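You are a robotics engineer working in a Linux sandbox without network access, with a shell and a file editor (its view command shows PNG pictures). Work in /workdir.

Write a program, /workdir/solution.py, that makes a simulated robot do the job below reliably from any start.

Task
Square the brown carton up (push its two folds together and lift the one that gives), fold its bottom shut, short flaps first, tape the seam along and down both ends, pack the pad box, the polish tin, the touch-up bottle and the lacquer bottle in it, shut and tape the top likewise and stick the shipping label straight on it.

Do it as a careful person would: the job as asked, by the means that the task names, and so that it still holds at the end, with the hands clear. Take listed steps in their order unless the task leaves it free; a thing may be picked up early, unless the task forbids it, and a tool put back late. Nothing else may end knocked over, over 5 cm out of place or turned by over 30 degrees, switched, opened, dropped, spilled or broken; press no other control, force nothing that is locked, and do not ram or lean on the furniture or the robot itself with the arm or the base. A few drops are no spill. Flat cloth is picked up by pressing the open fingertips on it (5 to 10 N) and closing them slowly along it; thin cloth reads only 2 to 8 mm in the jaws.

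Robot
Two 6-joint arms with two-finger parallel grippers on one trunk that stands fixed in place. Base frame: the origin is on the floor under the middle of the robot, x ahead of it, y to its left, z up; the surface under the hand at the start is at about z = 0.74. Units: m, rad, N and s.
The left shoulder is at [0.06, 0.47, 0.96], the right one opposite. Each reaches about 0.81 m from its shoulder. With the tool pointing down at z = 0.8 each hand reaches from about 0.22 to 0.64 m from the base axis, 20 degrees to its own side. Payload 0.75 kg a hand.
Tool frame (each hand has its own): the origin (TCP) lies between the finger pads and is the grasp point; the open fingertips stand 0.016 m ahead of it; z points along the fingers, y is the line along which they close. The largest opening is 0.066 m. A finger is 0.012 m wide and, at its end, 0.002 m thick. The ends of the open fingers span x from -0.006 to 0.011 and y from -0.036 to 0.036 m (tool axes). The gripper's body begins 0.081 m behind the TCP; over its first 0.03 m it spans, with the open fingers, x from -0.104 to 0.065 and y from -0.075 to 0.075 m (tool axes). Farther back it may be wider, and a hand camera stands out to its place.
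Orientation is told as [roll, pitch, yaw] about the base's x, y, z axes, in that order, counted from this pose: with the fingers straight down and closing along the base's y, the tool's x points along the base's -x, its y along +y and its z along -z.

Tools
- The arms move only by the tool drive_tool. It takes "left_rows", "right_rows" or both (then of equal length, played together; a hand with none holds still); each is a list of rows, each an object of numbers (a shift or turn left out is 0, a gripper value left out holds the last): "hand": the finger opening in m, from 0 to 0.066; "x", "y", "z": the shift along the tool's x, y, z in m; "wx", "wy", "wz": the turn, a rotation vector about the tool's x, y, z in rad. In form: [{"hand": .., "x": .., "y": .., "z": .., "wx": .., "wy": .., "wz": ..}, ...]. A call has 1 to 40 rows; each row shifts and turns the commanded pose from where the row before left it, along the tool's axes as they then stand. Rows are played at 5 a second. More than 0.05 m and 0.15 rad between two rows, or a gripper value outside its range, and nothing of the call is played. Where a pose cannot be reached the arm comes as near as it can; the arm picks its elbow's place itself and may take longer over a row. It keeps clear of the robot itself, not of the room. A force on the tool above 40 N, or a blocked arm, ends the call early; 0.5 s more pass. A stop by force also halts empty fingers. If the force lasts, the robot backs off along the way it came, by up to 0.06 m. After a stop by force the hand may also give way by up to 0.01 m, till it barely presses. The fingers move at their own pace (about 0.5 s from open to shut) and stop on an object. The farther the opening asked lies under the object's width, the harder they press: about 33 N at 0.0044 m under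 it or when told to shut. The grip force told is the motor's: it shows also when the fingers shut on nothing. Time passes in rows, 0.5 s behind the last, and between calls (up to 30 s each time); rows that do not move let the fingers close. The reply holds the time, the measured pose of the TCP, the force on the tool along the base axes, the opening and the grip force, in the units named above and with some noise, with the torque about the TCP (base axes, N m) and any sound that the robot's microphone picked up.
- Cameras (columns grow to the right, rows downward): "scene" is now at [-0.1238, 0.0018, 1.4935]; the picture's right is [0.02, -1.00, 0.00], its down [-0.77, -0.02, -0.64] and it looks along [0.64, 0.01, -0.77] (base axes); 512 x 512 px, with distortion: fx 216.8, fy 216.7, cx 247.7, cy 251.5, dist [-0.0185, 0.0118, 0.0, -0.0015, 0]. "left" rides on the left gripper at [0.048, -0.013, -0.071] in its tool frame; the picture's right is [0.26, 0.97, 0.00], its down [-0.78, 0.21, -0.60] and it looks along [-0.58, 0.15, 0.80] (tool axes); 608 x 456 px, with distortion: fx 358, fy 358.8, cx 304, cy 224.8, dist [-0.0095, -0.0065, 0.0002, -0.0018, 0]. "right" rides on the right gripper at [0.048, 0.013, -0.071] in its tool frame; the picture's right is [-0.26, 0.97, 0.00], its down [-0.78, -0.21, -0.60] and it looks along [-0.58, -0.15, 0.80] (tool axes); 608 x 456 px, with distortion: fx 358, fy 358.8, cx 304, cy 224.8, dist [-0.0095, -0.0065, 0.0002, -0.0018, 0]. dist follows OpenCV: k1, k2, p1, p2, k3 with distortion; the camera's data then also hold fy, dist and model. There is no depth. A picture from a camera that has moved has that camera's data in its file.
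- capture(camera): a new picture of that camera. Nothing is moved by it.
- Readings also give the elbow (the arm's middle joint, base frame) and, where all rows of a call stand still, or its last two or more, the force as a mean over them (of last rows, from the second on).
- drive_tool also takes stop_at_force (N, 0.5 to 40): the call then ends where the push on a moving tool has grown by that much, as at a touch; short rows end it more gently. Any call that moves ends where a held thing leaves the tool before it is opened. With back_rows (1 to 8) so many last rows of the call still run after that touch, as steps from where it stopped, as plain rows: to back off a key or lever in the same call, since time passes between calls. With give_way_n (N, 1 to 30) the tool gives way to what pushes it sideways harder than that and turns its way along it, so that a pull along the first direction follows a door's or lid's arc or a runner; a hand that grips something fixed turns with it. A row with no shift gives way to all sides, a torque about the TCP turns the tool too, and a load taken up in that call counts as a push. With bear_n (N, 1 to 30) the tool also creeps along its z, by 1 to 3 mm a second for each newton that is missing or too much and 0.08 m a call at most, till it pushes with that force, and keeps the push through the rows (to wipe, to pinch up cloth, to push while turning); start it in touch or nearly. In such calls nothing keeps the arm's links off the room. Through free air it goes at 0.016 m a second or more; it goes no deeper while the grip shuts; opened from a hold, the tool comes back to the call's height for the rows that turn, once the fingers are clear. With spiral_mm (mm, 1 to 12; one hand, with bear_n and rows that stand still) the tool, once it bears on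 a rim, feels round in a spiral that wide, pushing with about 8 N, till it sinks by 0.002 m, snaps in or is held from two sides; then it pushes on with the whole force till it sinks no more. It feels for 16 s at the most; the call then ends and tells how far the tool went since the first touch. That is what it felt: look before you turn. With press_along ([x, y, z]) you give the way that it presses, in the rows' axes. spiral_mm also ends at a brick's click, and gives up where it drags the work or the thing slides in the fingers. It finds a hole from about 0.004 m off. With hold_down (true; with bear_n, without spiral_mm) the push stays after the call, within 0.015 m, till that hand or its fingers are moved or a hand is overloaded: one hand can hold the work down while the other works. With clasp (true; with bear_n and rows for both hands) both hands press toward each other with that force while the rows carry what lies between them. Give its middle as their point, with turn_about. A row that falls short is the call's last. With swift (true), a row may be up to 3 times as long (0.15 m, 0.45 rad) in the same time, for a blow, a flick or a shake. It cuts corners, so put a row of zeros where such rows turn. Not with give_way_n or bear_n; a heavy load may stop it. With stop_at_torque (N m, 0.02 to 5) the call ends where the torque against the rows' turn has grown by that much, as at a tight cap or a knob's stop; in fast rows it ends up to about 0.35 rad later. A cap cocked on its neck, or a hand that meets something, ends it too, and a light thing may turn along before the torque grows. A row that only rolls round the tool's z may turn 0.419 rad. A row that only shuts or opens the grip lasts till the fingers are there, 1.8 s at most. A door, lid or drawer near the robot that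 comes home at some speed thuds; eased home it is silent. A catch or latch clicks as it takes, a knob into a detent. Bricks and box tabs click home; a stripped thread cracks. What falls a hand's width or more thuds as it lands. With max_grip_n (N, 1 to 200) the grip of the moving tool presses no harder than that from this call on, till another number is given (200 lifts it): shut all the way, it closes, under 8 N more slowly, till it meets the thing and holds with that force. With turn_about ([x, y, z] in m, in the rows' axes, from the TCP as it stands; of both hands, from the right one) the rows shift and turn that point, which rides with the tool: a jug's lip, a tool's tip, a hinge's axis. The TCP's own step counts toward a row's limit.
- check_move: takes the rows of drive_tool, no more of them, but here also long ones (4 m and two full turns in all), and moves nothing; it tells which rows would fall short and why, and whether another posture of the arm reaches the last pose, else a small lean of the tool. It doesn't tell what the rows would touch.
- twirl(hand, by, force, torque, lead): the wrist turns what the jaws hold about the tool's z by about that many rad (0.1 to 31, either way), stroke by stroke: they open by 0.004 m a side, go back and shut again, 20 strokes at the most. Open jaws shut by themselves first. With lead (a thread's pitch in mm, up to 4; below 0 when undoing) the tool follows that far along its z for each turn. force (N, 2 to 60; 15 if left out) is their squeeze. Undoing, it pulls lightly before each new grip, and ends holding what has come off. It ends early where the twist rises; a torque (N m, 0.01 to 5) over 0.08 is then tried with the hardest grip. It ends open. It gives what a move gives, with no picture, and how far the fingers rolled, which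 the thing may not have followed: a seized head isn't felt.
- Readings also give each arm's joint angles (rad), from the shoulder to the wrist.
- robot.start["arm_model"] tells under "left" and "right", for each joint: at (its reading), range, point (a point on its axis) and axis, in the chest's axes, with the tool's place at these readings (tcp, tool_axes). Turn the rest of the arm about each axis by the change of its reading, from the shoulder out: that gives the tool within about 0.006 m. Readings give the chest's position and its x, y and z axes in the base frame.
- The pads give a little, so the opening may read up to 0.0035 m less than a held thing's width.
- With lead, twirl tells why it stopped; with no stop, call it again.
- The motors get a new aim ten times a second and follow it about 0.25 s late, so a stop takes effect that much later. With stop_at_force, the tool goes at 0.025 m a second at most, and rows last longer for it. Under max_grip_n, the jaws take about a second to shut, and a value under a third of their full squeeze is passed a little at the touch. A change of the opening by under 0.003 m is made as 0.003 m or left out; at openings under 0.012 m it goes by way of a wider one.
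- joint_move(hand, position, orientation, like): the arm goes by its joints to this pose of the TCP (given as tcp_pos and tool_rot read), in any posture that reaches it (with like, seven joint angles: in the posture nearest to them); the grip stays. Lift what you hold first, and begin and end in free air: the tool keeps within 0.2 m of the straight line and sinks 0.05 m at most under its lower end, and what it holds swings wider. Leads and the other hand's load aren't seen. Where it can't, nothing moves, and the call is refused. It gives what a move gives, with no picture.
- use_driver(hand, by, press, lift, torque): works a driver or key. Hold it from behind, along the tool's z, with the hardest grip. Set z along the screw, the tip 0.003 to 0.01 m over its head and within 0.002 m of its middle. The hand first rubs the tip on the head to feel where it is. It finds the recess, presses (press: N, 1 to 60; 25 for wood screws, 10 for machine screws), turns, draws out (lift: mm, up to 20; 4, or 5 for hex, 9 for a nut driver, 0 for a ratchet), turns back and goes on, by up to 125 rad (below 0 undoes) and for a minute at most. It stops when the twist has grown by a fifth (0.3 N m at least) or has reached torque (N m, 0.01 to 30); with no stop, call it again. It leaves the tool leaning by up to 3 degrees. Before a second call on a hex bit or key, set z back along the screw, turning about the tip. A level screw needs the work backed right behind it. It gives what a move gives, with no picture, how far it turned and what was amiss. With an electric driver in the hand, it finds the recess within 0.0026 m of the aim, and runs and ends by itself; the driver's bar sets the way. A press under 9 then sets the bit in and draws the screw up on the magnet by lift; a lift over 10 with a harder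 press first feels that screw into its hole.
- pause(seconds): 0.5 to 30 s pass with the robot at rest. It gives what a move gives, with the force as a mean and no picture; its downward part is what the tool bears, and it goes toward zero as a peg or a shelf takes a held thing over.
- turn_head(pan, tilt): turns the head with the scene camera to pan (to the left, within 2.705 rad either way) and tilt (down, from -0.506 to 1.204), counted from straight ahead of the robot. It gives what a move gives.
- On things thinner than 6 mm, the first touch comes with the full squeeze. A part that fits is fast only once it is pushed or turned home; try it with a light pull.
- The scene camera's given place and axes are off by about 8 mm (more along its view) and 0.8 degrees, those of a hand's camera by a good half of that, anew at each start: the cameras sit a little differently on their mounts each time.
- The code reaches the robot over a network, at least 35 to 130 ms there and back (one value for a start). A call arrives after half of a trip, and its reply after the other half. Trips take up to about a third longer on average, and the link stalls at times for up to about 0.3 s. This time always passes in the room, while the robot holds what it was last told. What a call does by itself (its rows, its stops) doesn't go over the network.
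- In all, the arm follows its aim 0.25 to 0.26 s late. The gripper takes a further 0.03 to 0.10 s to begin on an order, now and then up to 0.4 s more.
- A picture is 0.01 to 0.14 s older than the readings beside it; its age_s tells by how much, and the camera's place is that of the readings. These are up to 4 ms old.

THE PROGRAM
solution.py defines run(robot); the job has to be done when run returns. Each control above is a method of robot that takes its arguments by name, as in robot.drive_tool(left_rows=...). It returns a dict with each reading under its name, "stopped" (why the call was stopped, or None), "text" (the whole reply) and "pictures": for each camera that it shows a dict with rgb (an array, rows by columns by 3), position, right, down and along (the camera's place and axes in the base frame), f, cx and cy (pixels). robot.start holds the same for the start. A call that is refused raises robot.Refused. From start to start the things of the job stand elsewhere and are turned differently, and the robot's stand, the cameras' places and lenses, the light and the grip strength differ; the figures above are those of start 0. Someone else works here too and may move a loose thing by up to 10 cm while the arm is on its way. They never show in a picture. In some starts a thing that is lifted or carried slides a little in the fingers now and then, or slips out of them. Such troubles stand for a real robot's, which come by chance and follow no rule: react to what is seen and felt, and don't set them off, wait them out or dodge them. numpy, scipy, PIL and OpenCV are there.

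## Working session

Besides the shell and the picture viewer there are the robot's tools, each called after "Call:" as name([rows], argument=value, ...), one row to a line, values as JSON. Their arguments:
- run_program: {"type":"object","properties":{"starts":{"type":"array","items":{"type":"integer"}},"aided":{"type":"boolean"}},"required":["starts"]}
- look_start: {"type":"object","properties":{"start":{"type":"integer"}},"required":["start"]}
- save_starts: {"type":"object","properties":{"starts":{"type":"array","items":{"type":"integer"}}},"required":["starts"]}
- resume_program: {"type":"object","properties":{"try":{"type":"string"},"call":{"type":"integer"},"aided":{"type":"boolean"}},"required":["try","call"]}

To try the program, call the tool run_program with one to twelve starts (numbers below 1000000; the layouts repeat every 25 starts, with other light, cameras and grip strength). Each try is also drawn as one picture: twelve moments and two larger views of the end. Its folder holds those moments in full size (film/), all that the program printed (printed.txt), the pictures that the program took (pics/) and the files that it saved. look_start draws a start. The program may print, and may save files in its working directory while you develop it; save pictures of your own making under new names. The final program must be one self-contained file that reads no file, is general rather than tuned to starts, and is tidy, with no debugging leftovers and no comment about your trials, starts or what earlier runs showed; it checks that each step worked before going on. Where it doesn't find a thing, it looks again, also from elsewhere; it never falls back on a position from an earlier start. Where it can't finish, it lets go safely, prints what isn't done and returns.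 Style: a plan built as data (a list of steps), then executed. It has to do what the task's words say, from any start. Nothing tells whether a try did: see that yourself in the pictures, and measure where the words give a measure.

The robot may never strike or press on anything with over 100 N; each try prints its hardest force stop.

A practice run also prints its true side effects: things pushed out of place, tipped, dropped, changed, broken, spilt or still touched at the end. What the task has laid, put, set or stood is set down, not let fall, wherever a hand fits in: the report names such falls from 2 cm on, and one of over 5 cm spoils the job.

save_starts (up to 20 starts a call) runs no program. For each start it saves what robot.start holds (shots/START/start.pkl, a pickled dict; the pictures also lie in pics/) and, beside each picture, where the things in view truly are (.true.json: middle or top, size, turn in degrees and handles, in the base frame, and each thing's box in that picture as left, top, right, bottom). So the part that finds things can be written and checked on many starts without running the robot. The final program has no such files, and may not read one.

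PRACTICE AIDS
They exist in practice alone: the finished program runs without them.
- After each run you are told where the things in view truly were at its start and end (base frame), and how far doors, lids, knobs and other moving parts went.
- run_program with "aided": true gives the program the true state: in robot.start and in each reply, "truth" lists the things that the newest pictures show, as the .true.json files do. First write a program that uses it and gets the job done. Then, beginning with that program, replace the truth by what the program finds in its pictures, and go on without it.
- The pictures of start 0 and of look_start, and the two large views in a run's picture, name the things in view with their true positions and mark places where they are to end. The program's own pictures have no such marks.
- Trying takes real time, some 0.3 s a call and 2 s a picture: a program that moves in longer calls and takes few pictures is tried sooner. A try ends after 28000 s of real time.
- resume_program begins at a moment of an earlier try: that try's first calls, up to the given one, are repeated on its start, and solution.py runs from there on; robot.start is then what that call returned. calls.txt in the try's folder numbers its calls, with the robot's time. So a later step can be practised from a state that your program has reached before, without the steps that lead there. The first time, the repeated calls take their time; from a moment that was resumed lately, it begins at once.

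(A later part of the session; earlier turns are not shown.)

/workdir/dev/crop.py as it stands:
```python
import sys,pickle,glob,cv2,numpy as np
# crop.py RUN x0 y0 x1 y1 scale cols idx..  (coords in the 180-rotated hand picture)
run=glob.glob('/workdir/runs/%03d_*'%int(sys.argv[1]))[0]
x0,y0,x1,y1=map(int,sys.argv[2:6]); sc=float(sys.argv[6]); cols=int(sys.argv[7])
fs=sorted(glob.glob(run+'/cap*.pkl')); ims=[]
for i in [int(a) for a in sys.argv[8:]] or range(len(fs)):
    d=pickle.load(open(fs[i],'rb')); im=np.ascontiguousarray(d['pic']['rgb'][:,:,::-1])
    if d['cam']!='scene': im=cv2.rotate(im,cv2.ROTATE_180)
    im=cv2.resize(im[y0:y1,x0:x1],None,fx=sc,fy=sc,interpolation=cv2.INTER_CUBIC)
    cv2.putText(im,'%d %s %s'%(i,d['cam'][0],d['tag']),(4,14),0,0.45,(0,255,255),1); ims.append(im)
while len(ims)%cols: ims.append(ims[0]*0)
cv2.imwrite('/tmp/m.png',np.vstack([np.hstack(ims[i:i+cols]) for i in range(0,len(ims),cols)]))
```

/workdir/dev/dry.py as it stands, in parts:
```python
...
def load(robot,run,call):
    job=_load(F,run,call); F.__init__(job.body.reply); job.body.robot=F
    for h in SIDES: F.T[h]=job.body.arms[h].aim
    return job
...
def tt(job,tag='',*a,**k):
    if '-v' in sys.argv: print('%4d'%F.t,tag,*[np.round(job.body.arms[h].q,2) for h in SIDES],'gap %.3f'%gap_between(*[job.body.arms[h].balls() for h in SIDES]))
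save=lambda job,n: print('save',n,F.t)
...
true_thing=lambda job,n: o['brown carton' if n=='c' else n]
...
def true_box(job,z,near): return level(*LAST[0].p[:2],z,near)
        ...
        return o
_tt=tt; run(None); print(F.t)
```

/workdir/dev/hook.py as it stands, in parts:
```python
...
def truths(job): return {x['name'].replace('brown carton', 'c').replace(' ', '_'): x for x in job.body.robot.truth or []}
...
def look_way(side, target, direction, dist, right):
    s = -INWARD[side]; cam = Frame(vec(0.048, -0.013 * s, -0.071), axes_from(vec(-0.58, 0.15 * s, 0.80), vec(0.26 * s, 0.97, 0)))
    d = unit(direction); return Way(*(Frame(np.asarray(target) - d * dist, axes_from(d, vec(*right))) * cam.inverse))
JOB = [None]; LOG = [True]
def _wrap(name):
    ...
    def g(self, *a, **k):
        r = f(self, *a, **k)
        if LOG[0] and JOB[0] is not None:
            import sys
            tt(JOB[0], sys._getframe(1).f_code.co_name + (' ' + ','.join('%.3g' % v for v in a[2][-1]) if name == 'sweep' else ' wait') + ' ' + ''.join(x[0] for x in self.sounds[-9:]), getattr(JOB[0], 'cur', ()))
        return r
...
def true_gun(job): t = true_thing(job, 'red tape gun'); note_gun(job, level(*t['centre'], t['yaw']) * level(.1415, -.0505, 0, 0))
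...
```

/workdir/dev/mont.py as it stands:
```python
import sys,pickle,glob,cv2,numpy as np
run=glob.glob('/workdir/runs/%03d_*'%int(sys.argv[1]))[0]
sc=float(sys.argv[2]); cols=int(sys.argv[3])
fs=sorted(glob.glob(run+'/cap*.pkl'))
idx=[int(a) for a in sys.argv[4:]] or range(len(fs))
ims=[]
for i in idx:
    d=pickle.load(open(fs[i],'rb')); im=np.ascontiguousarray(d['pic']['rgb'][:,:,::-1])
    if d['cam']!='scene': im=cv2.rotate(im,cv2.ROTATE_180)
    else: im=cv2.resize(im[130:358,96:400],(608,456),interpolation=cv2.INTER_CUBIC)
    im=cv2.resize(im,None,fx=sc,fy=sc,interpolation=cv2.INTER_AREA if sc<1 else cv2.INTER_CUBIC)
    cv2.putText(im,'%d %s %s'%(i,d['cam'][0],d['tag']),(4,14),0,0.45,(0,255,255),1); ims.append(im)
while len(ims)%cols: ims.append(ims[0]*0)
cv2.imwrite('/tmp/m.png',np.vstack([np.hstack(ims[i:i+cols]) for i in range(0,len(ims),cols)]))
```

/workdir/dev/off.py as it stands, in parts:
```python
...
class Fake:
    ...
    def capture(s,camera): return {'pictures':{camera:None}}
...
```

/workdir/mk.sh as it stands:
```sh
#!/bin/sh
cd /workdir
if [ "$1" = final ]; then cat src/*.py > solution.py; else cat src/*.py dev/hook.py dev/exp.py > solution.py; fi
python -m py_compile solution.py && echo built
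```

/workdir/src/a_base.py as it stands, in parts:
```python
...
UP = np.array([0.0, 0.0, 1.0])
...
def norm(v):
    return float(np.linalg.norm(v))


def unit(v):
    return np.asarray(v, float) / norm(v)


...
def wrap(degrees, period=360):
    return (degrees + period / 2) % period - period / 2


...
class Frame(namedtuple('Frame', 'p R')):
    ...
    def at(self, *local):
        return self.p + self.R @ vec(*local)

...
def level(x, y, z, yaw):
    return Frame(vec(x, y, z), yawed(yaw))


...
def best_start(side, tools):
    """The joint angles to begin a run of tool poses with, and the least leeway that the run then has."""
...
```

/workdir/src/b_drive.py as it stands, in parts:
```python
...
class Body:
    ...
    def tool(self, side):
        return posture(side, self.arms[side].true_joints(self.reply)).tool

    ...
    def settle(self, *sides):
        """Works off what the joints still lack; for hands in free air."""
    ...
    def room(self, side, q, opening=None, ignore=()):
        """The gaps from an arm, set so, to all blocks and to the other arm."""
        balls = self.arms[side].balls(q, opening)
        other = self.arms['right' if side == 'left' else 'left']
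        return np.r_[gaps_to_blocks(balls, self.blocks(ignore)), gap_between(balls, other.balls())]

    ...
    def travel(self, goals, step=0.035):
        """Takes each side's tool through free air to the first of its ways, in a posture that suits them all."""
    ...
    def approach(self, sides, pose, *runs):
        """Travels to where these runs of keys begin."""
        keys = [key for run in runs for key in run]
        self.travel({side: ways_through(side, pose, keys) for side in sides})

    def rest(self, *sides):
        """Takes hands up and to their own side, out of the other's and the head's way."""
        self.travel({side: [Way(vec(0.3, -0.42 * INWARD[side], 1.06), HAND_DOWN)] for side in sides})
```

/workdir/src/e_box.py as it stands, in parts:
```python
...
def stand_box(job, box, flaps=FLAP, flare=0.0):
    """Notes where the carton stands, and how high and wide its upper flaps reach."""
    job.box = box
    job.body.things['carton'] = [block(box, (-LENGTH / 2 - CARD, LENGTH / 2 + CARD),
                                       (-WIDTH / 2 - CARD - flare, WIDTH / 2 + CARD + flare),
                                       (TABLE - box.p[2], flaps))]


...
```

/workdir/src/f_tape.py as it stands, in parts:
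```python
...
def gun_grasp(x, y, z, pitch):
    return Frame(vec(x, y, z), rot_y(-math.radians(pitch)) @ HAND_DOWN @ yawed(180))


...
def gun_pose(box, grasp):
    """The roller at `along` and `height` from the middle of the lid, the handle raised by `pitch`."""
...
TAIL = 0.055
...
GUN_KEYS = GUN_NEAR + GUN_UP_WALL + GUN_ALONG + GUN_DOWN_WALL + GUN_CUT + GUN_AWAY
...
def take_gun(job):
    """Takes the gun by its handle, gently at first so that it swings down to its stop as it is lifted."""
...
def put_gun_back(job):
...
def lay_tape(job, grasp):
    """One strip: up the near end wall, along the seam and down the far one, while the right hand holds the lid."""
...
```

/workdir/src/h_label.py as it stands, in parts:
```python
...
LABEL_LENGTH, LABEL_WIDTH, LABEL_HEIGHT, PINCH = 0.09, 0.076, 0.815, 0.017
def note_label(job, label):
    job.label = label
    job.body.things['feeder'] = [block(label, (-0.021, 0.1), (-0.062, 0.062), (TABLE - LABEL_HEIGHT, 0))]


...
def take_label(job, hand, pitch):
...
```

Call:
resume_program(try="065_start1", call=336, aided=true)

```text
start 1: the program crashed; ended at 936 s after 47 calls; force stops 0; side effects: none; picture: runs/066_start1/film.png
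truly, at the start (base frame, m): brown carton middle [0.363, 0.145, 0.742], turned -90.0 degrees; pad box middle [0.604, 0.056, 0.754], turned 46.0 degrees; brown carton inside top [0.318, 0.145, 0.813], turned -90.0 degrees; polish tin middle [0.437, -0.235, 0.753], turned 12.0 degrees; touch-up bottle middle [0.598, -0.302, 0.777], turned -30.0 degrees; lacquer bottle middle [0.612, -0.198, 0.777], turned -174.0 degrees; shipping label middle [0.576, 0.24, 0.815], turned -90.0 degrees; brown carton back wall middle [0.363, 0.005, 0.751], turned to 178.0 degrees (shut 90.0, open 0.0); brown carton back bottom flap middle [0.277, 0.005, 0.751], turned to 0.0 degrees (shut 90.0, open 0.0); brown carton left bottom flap middle [0.28, 0.175, 0.748], turned to 0.0 degrees (shut 90.0, open 0.0); brown carton back top flap middle [0.449, 0.005, 0.751], turned to 0.0 degrees (shut 90.0, open 0.0); brown carton left wall middle [0.363, 0.175, 0.748], turned to 2.0 degrees (shut 90.0, open 0.0); brown carton front bottom flap middle [0.277, 0.145, 0.742], turned to 0.0 degrees (shut 90.0, open 0.0); brown carton left top flap middle [0.445, 0.175, 0.748], turned to 0.0 degrees (shut 90.0, open 0.0); brown carton front top flap middle [0.449, 0.145, 0.742], turned to 0.0 degrees (shut 90.0, open 0.0); red tape gun middle [0.406, 0.384, 0.769], turned 2.0 degrees
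truly, at the end (base frame, m): brown carton middle [0.431, -0.053, 0.793], turned -115.0 degrees; shipping label middle [0.576, 0.24, 0.815], turned -90.0 degrees; red tape gun middle [0.402, 0.379, 0.769], turned 2.0 degrees; label feeder middle [0.614, 0.24, 0.777], turned -90.0 degrees; brown carton left wall middle [0.408, 0.067, 0.793], turned to 87.3 degrees (shut 90.0, open 0.0); brown carton left top flap middle [0.394, 0.034, 0.84], turned to 89.5 degrees (shut 90.0, open 0.0); brown carton left bottom flap middle [0.394, 0.034, 0.746], turned to 89.7 degrees (shut 90.0, open 0.0); brown carton back wall middle [0.298, 0.003, 0.792], turned to 92.7 degrees (shut 90.0, open 0.0); brown carton back top flap middle [0.324, -0.009, 0.865], turned to 53.1 degrees (shut 90.0, open 0.0); brown carton back bottom flap middle [0.331, -0.013, 0.742], turned to 89.8 degrees (shut 90.0, open 0.0); brown carton right top flap middle [0.335, -0.084, 0.839], turned to 90.1 degrees (shut 90.0, open 0.0); brown carton right wall middle [0.321, -0.117, 0.793], turned to 87.3 degrees (shut 90.0, open 0.0); brown carton front top flap middle [0.407, -0.041, 0.868], turned to 47.2 degrees (shut 90.0, open 0.0); brown carton front bottom flap middle [0.399, -0.038, 0.742], turned to 89.8 degrees (shut 90.0, open 0.0)
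truly, parts that move: brown carton back wall turns from 90 (shut) to 0 (open) degrees: 178 at the start, 92.4 to 178 on the way, 92.7 at the end; brown carton back bottom flap turns from 90 (shut) to 0 (open) degrees: 0 at the start, -47 to 90.3 on the way, 89.8 at the end; brown carton left bottom flap turns from 90 (shut) to 0 (open) degrees: 0 at the start, 0 to 95.6 on the way, 89.7 at the end; brown carton back top flap turns from 90 (shut) to 0 (open) degrees: 0 at the start, -82.8 to 90.3 on the way, 53.1 at the end; brown carton left wall turns from 90 (shut) to 0 (open) degrees: 2 at the start, 2 to 87.6 on the way, 87.3 at the end; brown carton front bottom flap turns from 90 (shut) to 0 (open) degrees: 0 at the start, -46.1 to 90.4 on the way, 89.8 at the end; brown carton left top flap turns from 90 (shut) to 0 (open) degrees: 0 at the start, 0 to 148 on the way, 89.5 at the end; brown carton front top flap turns from 90 (shut) to 0 (open) degrees: 0 at the start, -88.2 to 90.3 on the way, 47.2 at the end
0.392, -0.045, 0.793] y-135 t90 red_tape_gun [0.225, -0.083, 0.997] y105 t87 | miss [-5  1 -1] [ 3 -1  6]
  T#365 lay_tape 0.088,0.012,38,1,-8  fb=89 ft=83 kb=89 kt=90 lb=89 lt=90 lw=87 rb=89 rt=90 rw=87 c [0.392, -0.045, 0.792] y-135 t90 red_tape_gun [0.448, 0.122, 0.984] y-144 t87 | miss [-6 -3 -2] [ 1 -1  6]
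  T#367 lay_tape -0.05,0,0,15  fb=89 ft=90 kb=89 kt=90 lb=89 lt=90 lw=87 rb=89 rt=90 rw=87 c [0.392, -0.045, 0.793] y-135 t90 red_tape_gun [0.451, 0.125, 0.984] y-143 t87 | miss [-4  0 -2] [ 3 -1  2]
  T#369 lay_tape 0.115,-0.058,35,-5,-2  fb=89 ft=90 kb=89 kt=90 lb=89 lt=90 lw=87 rb=89 rt=90 rw=87 c [0.392, -0.045, 0.793] y-135 t90 red_tape_gun [0.47, 0.145, 0.91] y-148 t87 | miss [-8 -6  1] [ 3 -1  2]
  T#371 lay_tape 0.115,-0.055,58,-5,0  fb=89 ft=90 kb=89 kt=90 lb=89 lt=90 lw=87 rb=89 rt=90 rw=87 c [0.392, -0.045, 0.793] y-135 t90 red_tape_gun [0.436, 0.113, 0.943] y-153 t85 | miss [-2  0  5] [ 3 -1  1]
  T#373 lay_tape 0.135,0.03,58,0,0  fb=89 ft=90 kb=89 kt=90 lb=89 lt=90 lw=87 rb=89 rt=90 rw=87 c [0.392, -0.045, 0.793] y-135 t90 red_tape_gun [0.45, 0.123, 1.021] y-151 t85 | miss [-3 -3 -2] [ 3 -1  1]
  T#375 lay_tape -0.03,-0.16,0.05,0  fb=89 ft=47 kb=89 kt=53 lb=89 lt=89 lw=87 rb=89 rt=90 rw=87 c [0.431, -0.053, 0.793] y-115 t90 red_tape_gun [0.451, 0.123, 1.023] y-150 t85 | miss [-3 -3  1] [ 3 -2  2]
[]
  T#383 see fb=89 ft=47 kb=89 kt=53 lb=89 lt=89 lw=87 rt=90 rw=87 c [0.431, -0.053, 0.793] y-115 t90 | miss [0 0 1] [-1 -2  0]
box [ 0.3645 -0.025   0.8425] 65.0
== saved at call 383 t=936 taped
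Traceback (most recent call last):
  File "solution.py", line 1132, in run
    b.travel({'right': [look_way('right', job.label.p + UP * .03, (0.1, 1, -.55), .25, (-1, 0, 0))]})
    ~~~~~~~~^^^^^^^^^^^^^^^^^^^^^^^^^^^^^^^^^^^^^^^^^^^^^^^^^^^^^^^^^^^^^^^^^^^^^^^^^^^^^^^^^^^^^^^^^
  File "solution.py", line 548, in travel
    tracks = {side: self.track_to(side, ways, step) for side, ways in goals.items()}
                    ~~~~~~~~~~~~~^^^^^^^^^^^^^^^^^^
  File "solution.py", line 533, in track_to
    require(goal is not None, f'the {side} hand cannot reach')
    ~~~~~~~^^^^^^^^^^^^^^^^^^^^^^^^^^^^^^^^^^^^^^^^^^^^^^^^^^^
  File "solution.py", line 33, in require
    raise Failure(complaint)
<run_path>.Failure: the right hand cannot reach
```

```bash
cd /workdir && head -9 runs/066_start1/printed.txt | cut -c1-250; cat > dev/sc.py <<'E'
import sys,pickle,glob,cv2,numpy as np
# sc.py RUN x0 y0 x1 y1 scale cols idx.. : crops of raw pictures (scene not rotated)
run=glob.glob('/workdir/runs/%03d_*'%int(sys.argv[1]))[0]
x0,y0,x1,y1=map(int,sys.argv[2:6]); sc=float(sys.argv[6]); cols=int(sys.argv[7])
E
python dev/crop.py 66 170 170 340 340 2.5 3 2 3 4 5 6 8
```

```text
  T#345 take_gun wait rrrrrrrrs fb=89 ft=52 kb=89 kt=52 lb=89 lt=89 lw=87 rb=89 rt=90 rw=87 c [0.388, -0.045, 0.793] y-137 t90 | miss [ 0  2 -3] [-1 -2  2]
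  T#348 take_gun wait rrrrrrrrs fb=89 ft=52 kb=89 kt=52 lb=89 lt=89 lw=87 rb=89 rt=90 rw=87 c [0.388, -0.045, 0.793] y-137 t90 | miss [-1  1 -3] [-2 -2  2]
  T#353 lay_tape -0.13,-0.055,92,0,0  fb=89 ft=52 kb=89 kt=52 lb=89 lt=89 lw=87 rb=89 rt=90 rw=87 c [0.388, -0.045, 0.793] y-137 t90 red_tape_gun [0.198, -0.118, 0.93] y85 t88 | miss [ 3  0 -1] [-2 -2  2]
  T#358 lay_tape 0.065,0,0,20  fb=89 ft=90 kb=89 kt=90 lb=89 lt=90 lw=87 rb=89 rt=90 rw=87 c [0.391, -0.045, 0.792] y-135 t90 red_tape_gun [0.195, -0.119, 0.932] y90 t88 | miss [0 0 1] [-4  0  2]
  T#360 lay_tape -0.08,0.012,92,1,-8  fb=89 ft=90 kb=89 kt=90 lb=89 lt=90 lw=87 rb=89 rt=90 rw=87 c [0.392, -0.045, 0.793] y-135 t90 red_tape_gun [0.225, -0.084, 0.997] y106 t87 | miss [-5  0 -1] [-4  0  2]
  T#362 lay_tape -0.03,-0.16,0.05,0  fb=89 ft=85 kb=89 kt=90 lb=89 lt=89 lw=87 rb=89 rt=90 rw=87 c [0.392, -0.045, 0.793] y-135 t90 red_tape_gun [0.225, -0.083, 0.997] y105 t87 | miss [-5  1 -1] [ 3 -1  6]
  T#365 lay_tape 0.088,0.012,38,1,-8  fb=89 ft=83 kb=89 kt=90 lb=89 lt=90 lw=87 rb=89 rt=90 rw=87 c [0.392, -0.045, 0.792] y-135 t90 red_tape_gun [0.448, 0.122, 0.984] y-144 t87 | miss [-6 -3 -2] [ 1 -1  6]
  T#367 lay_tape -0.05,0,0,15  fb=89 ft=90 kb=89 kt=90 lb=89 lt=90 lw=87 rb=89 rt=90 rw=87 c [0.392, -0.045, 0.793] y-135 t90 red_tape_gun [0.451, 0.125, 0.984] y-143 t87 | miss [-4  0 -2] [ 3 -1  2]
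  T#369 lay_tape 0.115,-0.058,35,-5,-2  fb=89 ft=90 kb=89 kt=90 lb=89 lt=90 lw=87 rb=89 rt=90 rw=87 c [0.392, -0.045, 0.793] y-135 t90 red_tape_gun [0.47, 0.145, 0.91] y-148 t87 | miss [-8 -6  1] [ 3 -1  2]
```

View /tmp/m.png

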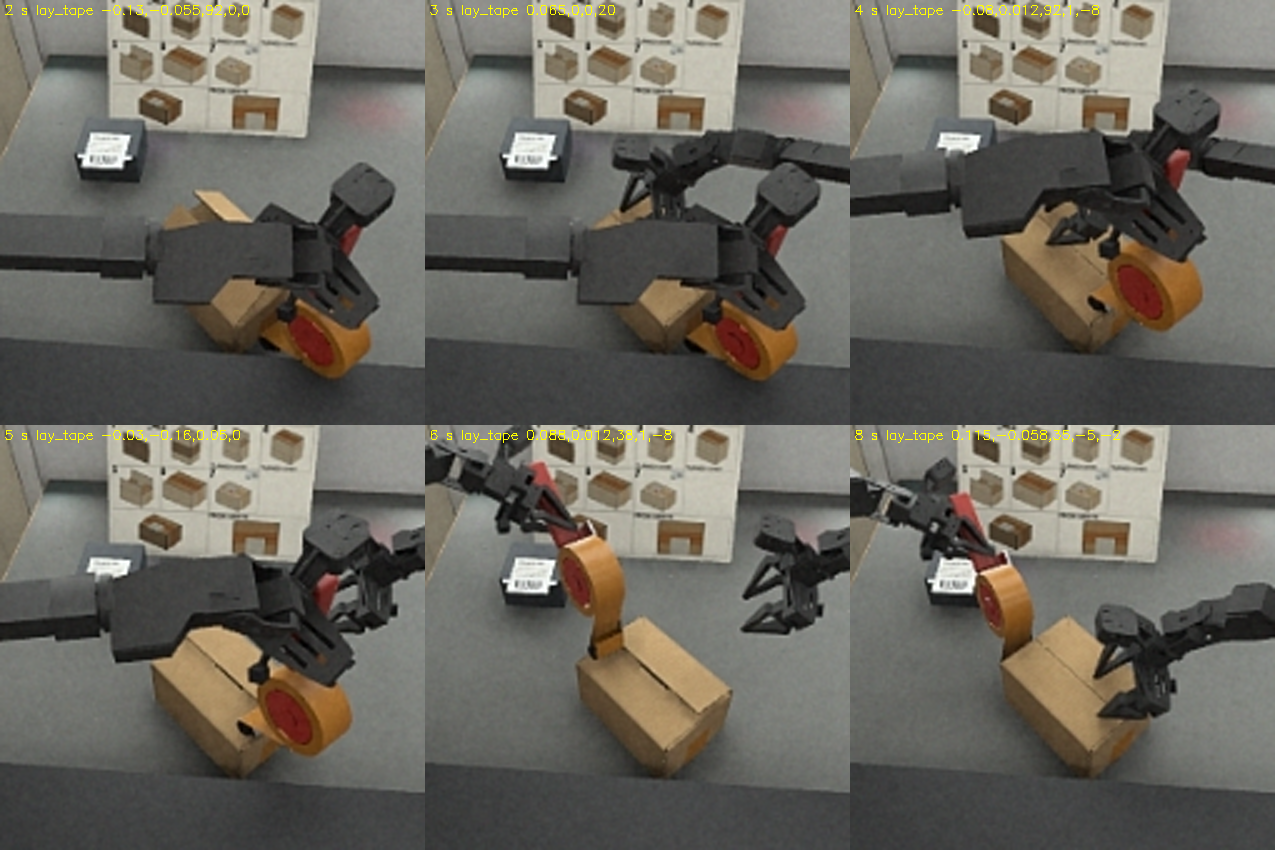

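```bash
cd /workdir && cat >> dev/hook.py <<'E'
def true_grasp(job):
    job.body.robot.capture(camera='scene'); t = truths(job)['red_tape_gun']; tool = job.body.tool('left')
    def res(v):
        g = tool * gun_grasp(v[0], v[1], v[2], v[3]).inverse
        return np.r_[(g.at(-.1415, .0505, 0) - t['centre']) / .001, wrap(g.yaw - t['yaw']) * norm(g.R[:2, 0]), np.degrees(np.arccos(g.R[2, 2])) - t['tilt']]
    f = least_squares(res, [-.193, .033, -.007, 52], x_scale=[.001, .001, .001, 1]); print('grasp', f.x, f.fun); return gun_grasp(*f.x)
def any_look(job, side, target, direction, dist):
    b = job.body; best = None; rng = np.random.default_rng(1)
    for i in range(600):
        d = unit(unit(direction) + rng.normal(0, .3 * i / 600 + .01, 3)); w = look_way(side, target, d, dist * (1 + rng.uniform(0, i / 1000)), rng.normal(0, 1, 3))
        q, lw = best_start(side, [w])
        if lw > .1 and b.room(side, q).min() > .03: return w
def see(job, z, near, **k):
    tt(job, 'see'); stand_box(job, true_box(job, z, near), **k); print('box', job.box.p, job.box.yaw)
def true_label(job): t = true_thing(job, 'shipping label'); note_label(job, level(*t['centre'], t['yaw'] + 90))
E
cat > dev/exp.py <<'E'
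def run(robot):
    job = load(robot, 65, 336); JOB[0] = job; b = job.body
    b.rest('right'); g = take_gun(job); job.cur = ['red_tape_gun']; b.sounds = []
    pose = gun_pose(job.box, g); b.approach(['left'], pose, [(0, .08, 60, 0, 0)] * 2); b.settle('left'); true_grasp(job); tt(job, 'gun', job.cur, 'left')
    b.approach(['left'], pose, GUN_KEYS); b.settle('left'); g = true_grasp(job); tt(job, 'gun', job.cur, 'left'); job.g = g; save(job, 'gun')
    lay_tape(job, g); print(b.sounds); true_grasp(job); b.rest('right'); put_gun_back(job); see(job, .8425, 41, flaps=0.005); true_gun(job); job.cur = ['shipping_label']; save(job, 'taped')
    true_label(job)
    b.travel({'right': [any_look(job, 'right', job.label.p + UP * .03, (0.3, 1, -.5), .28)]})
    CAM[0] = 'right'
    take_label(job, -1, 25); save(job, 'label')
    tt(job, 'l', job.cur, 'left'); tt(job, 'l', job.cur, 'scene')
E
sed -i "s/getattr(JOB\[0\], 'cur', ()))/getattr(JOB[0], 'cur', ()), CAM[0])/; s/^JOB = \[None\]; LOG = \[True\]/JOB = [None]; LOG = [True]; CAM = ['scene']/" dev/hook.py
sed -i 's/^_tt=tt; run/true_grasp=lambda j:GUN_HANGING\nrun/' dev/dry.py; python dev/dry.py 2>&1 | tail; ./mk.sh
```

```text
save gun 42.599999999999994
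[]
box [0.3365 0.0055 0.8425] 41.0
save taped 124.6
save label 154.9
154.9
built
```

Call:
resume_program(try="065_start1", call=336, aided=true)

```text
start 1: the program ran to its end; ended at 976 s after 77 calls; force stops 0; side effects: parcel label is still touched; picture: runs/067_start1/film.png
truly, at the start (base frame, m): brown carton middle [0.363, 0.145, 0.742], turned -90.0 degrees; pad box middle [0.604, 0.056, 0.754], turned 46.0 degrees; brown carton inside top [0.318, 0.145, 0.813], turned -90.0 degrees; polish tin middle [0.437, -0.235, 0.753], turned 12.0 degrees; touch-up bottle middle [0.598, -0.302, 0.777], turned -30.0 degrees; lacquer bottle middle [0.612, -0.198, 0.777], turned -174.0 degrees; shipping label middle [0.576, 0.24, 0.815], turned -90.0 degrees; brown carton back wall middle [0.363, 0.005, 0.751], turned to 178.0 degrees (shut 90.0, open 0.0); brown carton back bottom flap middle [0.277, 0.005, 0.751], turned to 0.0 degrees (shut 90.0, open 0.0); brown carton left bottom flap middle [0.28, 0.175, 0.748], turned to 0.0 degrees (shut 90.0, open 0.0); brown carton back top flap middle [0.449, 0.005, 0.751], turned to 0.0 degrees (shut 90.0, open 0.0); brown carton left wall middle [0.363, 0.175, 0.748], turned to 2.0 degrees (shut 90.0, open 0.0); brown carton front bottom flap middle [0.277, 0.145, 0.742], turned to 0.0 degrees (shut 90.0, open 0.0); brown carton left top flap middle [0.445, 0.175, 0.748], turned to 0.0 degrees (shut 90.0, open 0.0); brown carton front top flap middle [0.449, 0.145, 0.742], turned to 0.0 degrees (shut 90.0, open 0.0); red tape gun middle [0.406, 0.384, 0.769], turned 2.0 degrees
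truly, at the end (base frame, m): shipping label middle [0.571, 0.241, 0.935], turned -90.0 degrees; label feeder middle [0.614, 0.24, 0.777], turned -90.0 degrees; brown carton front top flap middle [0.367, -0.019, 0.843], turned to 90.3 degrees (shut 90.0, open 0.0); brown carton back top flap middle [0.311, 0.027, 0.843], turned to 90.3 degrees (shut 90.0, open 0.0); red tape gun middle [0.4, 0.38, 0.769], turned 3.0 degrees; brown carton right top flap middle [0.292, -0.042, 0.839], turned to 90.2 degrees (shut 90.0, open 0.0); brown carton back wall middle [0.286, 0.052, 0.792], turned to 92.7 degrees (shut 90.0, open 0.0); carton leaflet middle [0.817, 0.06, 0.873], turned -90.0 degrees; brown carton right wall middle [0.268, -0.068, 0.793], turned to 87.3 degrees (shut 90.0, open 0.0)
truly, parts that move: brown carton back wall turns from 90 (shut) to 0 (open) degrees: 178 at the start, 92.7 to 178 on the way, 92.7 at the end; brown carton back bottom flap turns from 90 (shut) to 0 (open) degrees: 0 at the start, 0 to 0 on the way, 0 at the end; brown carton left bottom flap turns from 90 (shut) to 0 (open) degrees: 0 at the start, 0 to 89.7 on the way, 89.7 at the end; brown carton back top flap turns from 90 (shut) to 0 (open) degrees: 0 at the start, 0 to 90.3 on the way, 90.3 at the end; brown carton left wall turns from 90 (shut) to 0 (open) degrees: 2 at the start, 2 to 2 on the way, 2 at the end; brown carton front bottom flap turns from 90 (shut) to 0 (open) degrees: 0 at the start, 0 to 0 on the way, 0 at the end; brown carton left top flap turns from 90 (shut) to 0 (open) degrees: 0 at the start, 0 to 90.1 on the way, 90.1 at the end; brown carton front top flap turns from 90 (shut) to 0 (open) degrees: 0 at the start, 0 to 90.4 on the way, 90.3 at the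 end
t=90 rw=87 c [0.393, -0.045, 0.792] y-135 t90 red_tape_gun [0.458, 0.121, 0.983] y-137 t89 | miss [-3  3  0] [ 1 -3  4]
  T#377 lay_tape -0.05,0,0,15 rrrrrrrrr ft=90 kt=90 rw=87 c [0.392, -0.045, 0.793] y-135 t90 red_tape_gun [0.458, 0.121, 0.983] y-137 t89 | miss [-2  3  0] [ 3 -1  1]
   > 378 heard: rip, rip, snap, rip
  T#379 lay_tape 0.115,-0.058,35,-5,-2 rrrrrrrsr ft=90 kt=90 rw=87 c [0.392, -0.044, 0.793] y-135 t90 red_tape_gun [0.476, 0.143, 0.906] y-139 t89 | miss [-8 -1  1] [ 3 -1  1]
   > 380 heard: snap
  T#381 lay_tape 0.115,-0.055,58,-5,0 rrrrrrsrs ft=90 kt=90 rw=87 c [0.393, -0.045, 0.793] y-135 t90 red_tape_gun [0.444, 0.109, 0.941] y-139 t89 | miss [-2  3  7] [ 3 -1  1]
  T#383 lay_tape 0.135,0.03,58,0,0 rrrrrrsrs ft=90 kt=90 rw=87 c [0.393, -0.044, 0.793] y-135 t90 red_tape_gun [0.458, 0.123, 1.019] y-140 t89 | miss [-3  3  0] [ 3 -1  1]
  T#385 lay_tape -0.03,-0.16,0.05,0 rrrrrrsrs ft=90 kt=90 rt=90 rw=87 c [0.393, -0.044, 0.793] y-135 t90 red_tape_gun [0.458, 0.123, 1.021] y-139 t89 | miss [-3  3  3] [ 4 -3  2]
['rip', 'snap', 'rip', 'rip', 'rip', 'rip', 'rip', 'rip', 'rip', 'rip', 'rip', 'rip', 'rip', 'rip', 'rip', 'rip', 'snap', 'rip', 'snap']
grasp [-0.1959  0.033  -0.011  47.7557] [-0.     -0.      0.      0.027  -0.0316]
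  T#394 see ft=90 kt=90 rt=90 rw=87 c [0.393, -0.044, 0.793] y-135 t90 | miss [-5  3 -1] [ 1 -2  2]
box [0.3424 0.0066 0.8425] 45.0
== saved at call 394 t=943 taped
  T#399 take_label -0.03,0,25,0.03 rrrrrrsrs ft=90 kt=90 rt=90 rw=87 shipping_label [0.576, 0.24, 0.815] y-90 t0 | miss [-3  0 -1] [-2 -1  2]
  T#402 take_label 0,0,25,0.03 rrrrrrsrs ft=90 kt=90 rt=90 rw=87 shipping_label [0.576, 0.24, 0.815] y-90 t0 | miss [0 0 0] [-1 -1  2]
  T#405 take_label wait rrrrrrsrs ft=90 kt=90 rt=90 rw=87 shipping_label [0.578, 0.24, 0.821] y-90 t0 | miss [ 2 -1  3] [-1 -1  2]
  T#407 take_label -0.002,0.02,25,0 rrrrrrsrs ft=90 kt=90 rt=90 rw=87 shipping_label [0.573, 0.242, 0.83] y-90 t19 | miss [0 1 1] [-1 -1  2]
  T#409 take_label 0.01,0.06,25,0 rrrrrrsrs ft=90 kt=90 rt=90 rw=87 shipping_label [0.58, 0.242, 0.863] y-90 t32 | miss [0 0 1] [-1 -1  2]
  T#411 take_label 0,0.13,25,0 rrrrrrsrs ft=90 kt=90 rt=90 rw=87 shipping_label [0.571, 0.242, 0.934] y-90 t32 | miss [1 1 2] [-1 -1  1]
== saved at call 411 t=975 label
  T#412 l ft=90 kt=90 rt=90 rw=87 shipping_label [0.571, 0.242, 0.934] y-90 t32 | miss [1 1 2] [-1 -1  1]
  T#413 l ft=90 kt=90 rt=90 rw=87 shipping_label [0.571, 0.241, 0.935] y-90 t32 | miss [1 1 2] [-1 -1  1]
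```

```bash
cd /workdir && head -22 runs/067_start1/printed.txt | sed 's/fb=89 //; s/kb=89 //; s/lb=89 //; s/lt=.. //; s/lw=87 //; s/rb=89 //; s/rw=87 //' | cut -c1-200; ls runs/067_start1/cap* | wc -l; python dev/mont.py 67 0.7 3 17 18 19 20 21 22 23 24 25
```

```text
  T#345 take_gun wait rrrrrrrrs ft=52 kt=52 rt=90 c [0.388, -0.045, 0.793] y-137 t90 | miss [-2  3 -4] [-2 -2  2]
  T#348 take_gun wait rrrrrrrrs ft=52 kt=52 rt=90 c [0.388, -0.045, 0.793] y-137 t90 | miss [-3  2 -5] [-2 -2  2]
grasp [-0.1943  0.0298 -0.0121 49.2117] [-0.      0.     -0.      0.1353 -0.1565]
  T#355 gun ft=52 kt=52 rt=90 c [0.388, -0.045, 0.793] y-137 t90 red_tape_gun [0.351, 0.027, 1.075] y-142 t88 | miss [2 0 0] [-2 -2  2]
grasp [-0.1936  0.0298 -0.0127 49.2071] [ 0.     -0.      0.      0.1155  0.0665]
  T#360 gun ft=52 kt=52 rt=90 c [0.388, -0.045, 0.793] y-137 t90 red_tape_gun [0.185, -0.125, 0.975] y98 t87 | miss [1 0 0] [-3 -2  2]
== saved at call 360 t=859 gun
  T#363 lay_tape -0.13,-0.055,92,0,0  ft=52 kt=52 rt=90 c [0.388, -0.045, 0.793] y-137 t90 red_tape_gun [0.203, -0.121, 0.926] y55 t89 | miss [ 2 -1 -3] [-3 -2  3]
  T#368 lay_tape 0.065,0,0,20  ft=90 kt=90 rt=90 c [0.392, -0.045, 0.793] y-135 t90 red_tape_gun [0.2, -0.12, 0.932] y38 t90 | miss [-1  1  2] [-6  1  2]
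   > 369 heard: rip, snap, rip, rip, rip
  T#370 lay_tape -0.08,0.012,92,1,-8 rsrrr ft=90 kt=90 c [0.392, -0.045, 0.793] y-135 t90 red_tape_gun [0.234, -0.086, 0.997] y56 t90 | miss [-3  2  0] [-5  1  1]
  T#372 lay_tape -0.03,-0.16,0.05,0 rsrrr ft=90 kt=90 c [0.392, -0.044, 0.793] y-135 t90 red_tape_gun [0.235, -0.084, 0.997] y66 t89 | miss [-2  3  0] [ 3 -2  3]
   > 373 heard: rip, rip, rip, rip, rip, rip
   > 374 heard: rip, rip, rip
  T#375 lay_tape 0.088,0.012,38,1,-8 rrrrrrrrr ft=90 kt=90 rt=90 c [0.393, -0.045, 0.792] y-135 t90 red_tape_gun [0.458, 0.121, 0.983] y-137 t89 | miss [-3  3  0] [ 1 -3  4]
  T#377 lay_tape -0.05,0,0,15 rrrrrrrrr ft=90 kt=90 c [0.392, -0.045, 0.793] y-135 t90 red_tape_gun [0.458, 0.121, 0.983] y-137 t89 | miss [-2  3  0] [ 3 -1  1]
   > 378 heard: rip, rip, snap, rip
  T#379 lay_tape 0.115,-0.058,35,-5,-2 rrrrrrrsr ft=90 kt=90 c [0.392, -0.044, 0.793] y-135 t90 red_tape_gun [0.476, 0.143, 0.906] y-139 t89 | miss [-8 -1  1] [ 3 -1  1]
   > 380 heard: snap
  T#381 lay_tape 0.115,-0.055,58,-5,0 rrrrrrsrs ft=90 kt=90 c [0.393, -0.045, 0.793] y-135 t90 red_tape_gun [0.444, 0.109, 0.941] y-139 t89 | miss [-2  3  7] [ 3 -1  1]
  T#383 lay_tape 0.135,0.03,58,0,0 rrrrrrsrs ft=90 kt=90 c [0.393, -0.044, 0.793] y-135 t90 red_tape_gun [0.458, 0.123, 1.019] y-140 t89 | miss [-3  3  0] [ 3 -1  1]
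  T#385 lay_tape -0.03,-0.16,0.05,0 rrrrrrsrs ft=90 kt=90 rt=90 c [0.393, -0.044, 0.793] y-135 t90 red_tape_gun [0.458, 0.123, 1.021] y-139 t89 | miss [-3  3  3] [ 4 -3  2]
26
```

View /tmp/m.png

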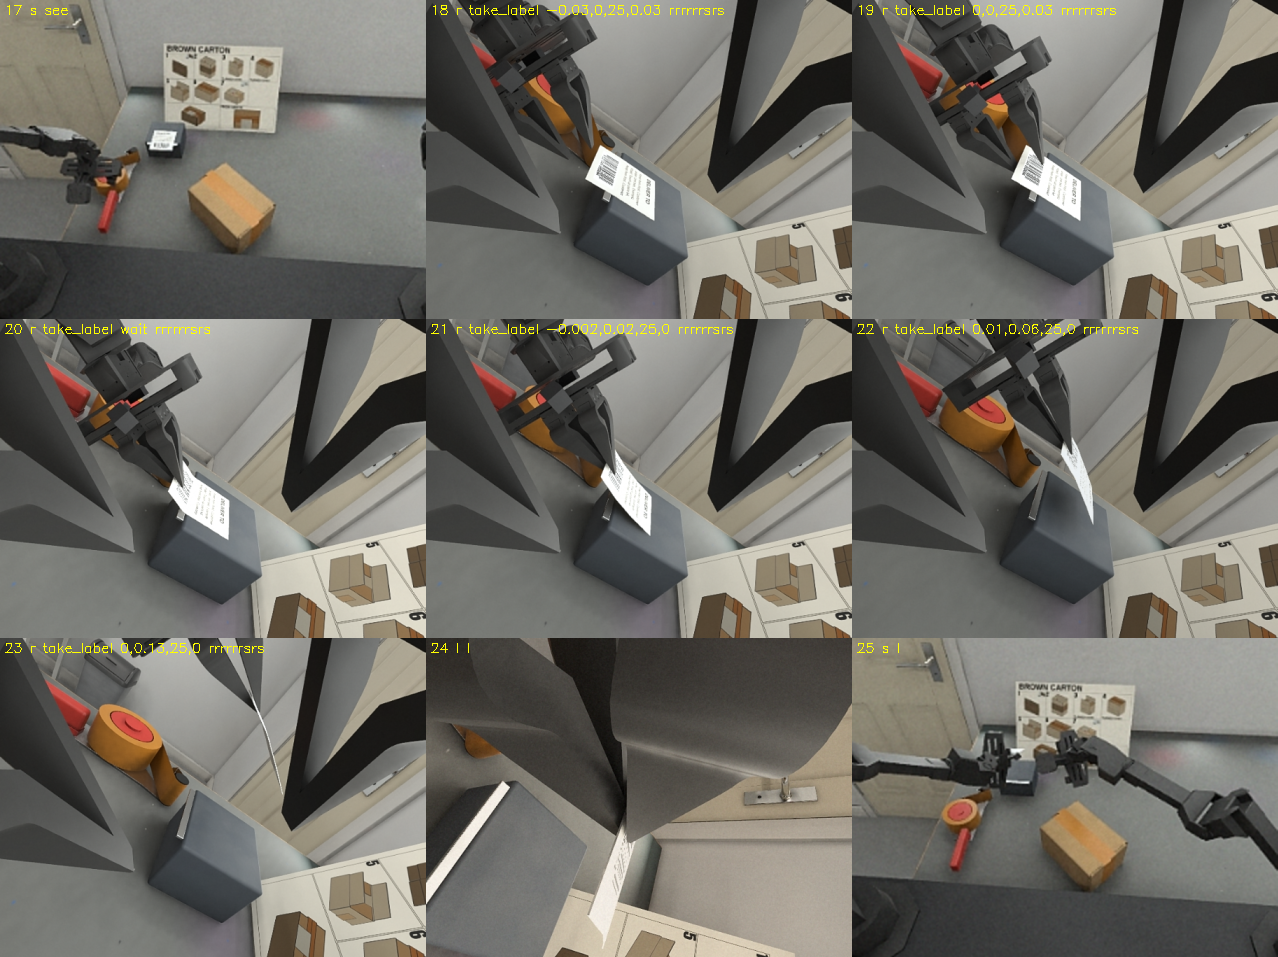

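```bash
cd /workdir
python - <<'E'
import pickle,glob
for f in sorted(glob.glob('runs/*/cap*.pkl')):
    d=pickle.load(open(f,'rb'))
    if 'lea' in str(d.get('tag')): print(f,d['cam'],d['tag'])
E
```

```text
runs/005_start1/cap011.pkl right leaflet
```

```bash
cd /workdir && python - <<'E'
import pickle,cv2,numpy as np
d=pickle.load(open('runs/005_start1/cap011.pkl','rb')); im=cv2.rotate(np.ascontiguousarray(d['pic']['rgb'][:,:,::-1]),cv2.ROTATE_180)
cv2.imwrite('/tmp/m.png',cv2.resize(im,None,fx=2.2,fy=2.2,interpolation=cv2.INTER_CUBIC))
E
```

```text
(no output)
```

View /tmp/m.png

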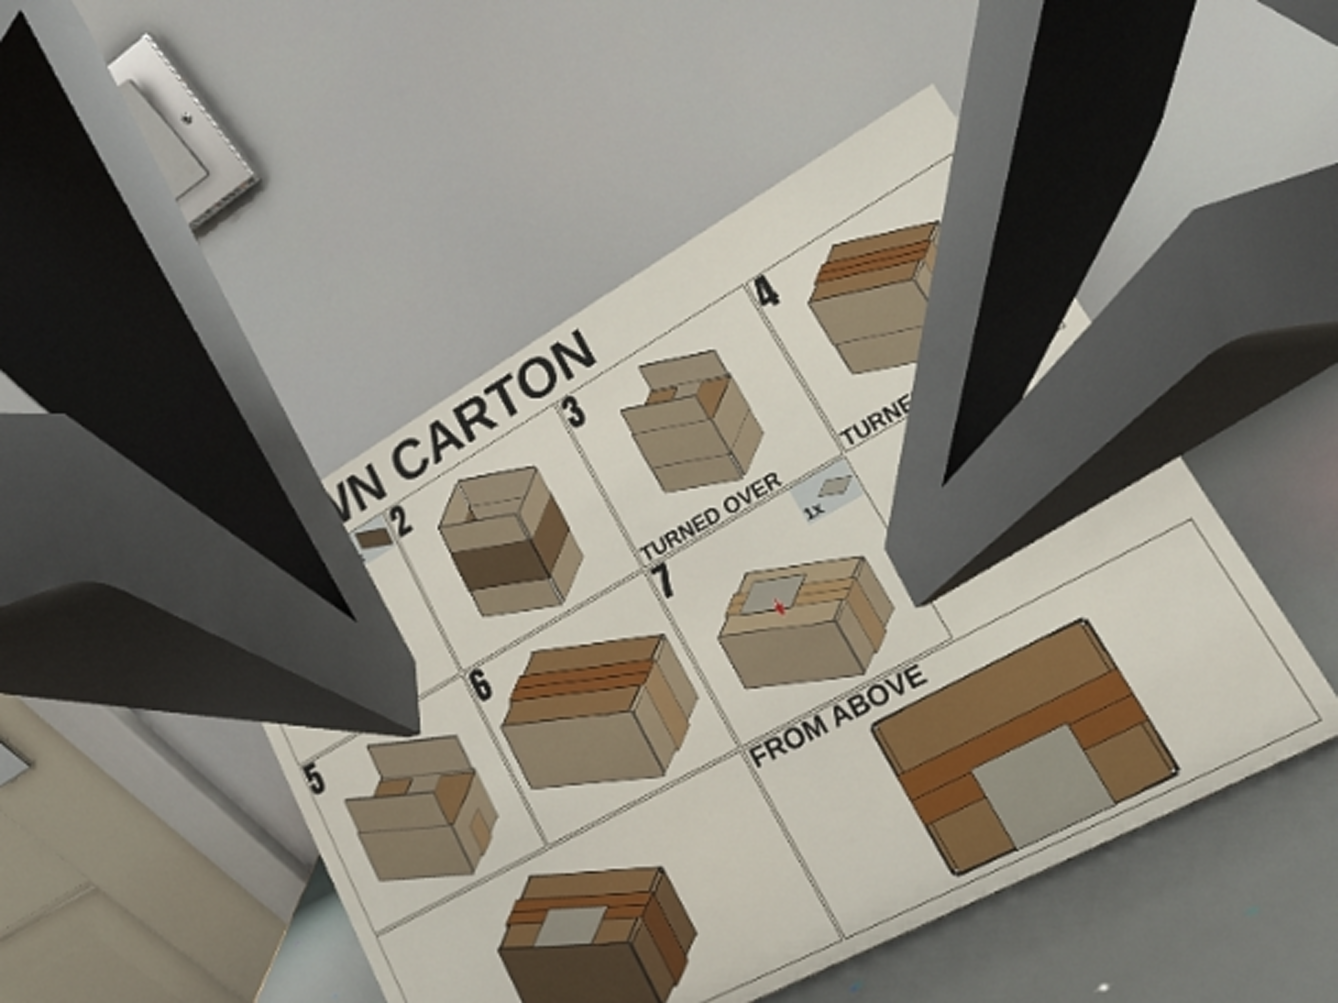

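```bash
cd /workdir && python - <<'E'
import cv2,numpy as np
im=cv2.imread('/tmp/m.png')
src=np.float32([[872,724],[1086,618],[1180,772],[956,877]]); dst=np.float32([[0,0],[206,0],[206,146],[0,146]])*3+60
H=cv2.getPerspectiveTransform(src,dst); cv2.imwrite('/tmp/m2.png',cv2.warpPerspective(im,H,(740,560),flags=cv2.INTER_CUBIC))
print((cv2.perspectiveTransform(np.float32([[[972,770],[1072,724],[1115,803],[1015,850]]]),H)-60)/3)
E
```

```text
[[[ 56.838566  72.303185]
  [150.00522   73.95089 ]
  [147.27005  146.38173 ]
  [ 55.198452 146.47794 ]]]
```

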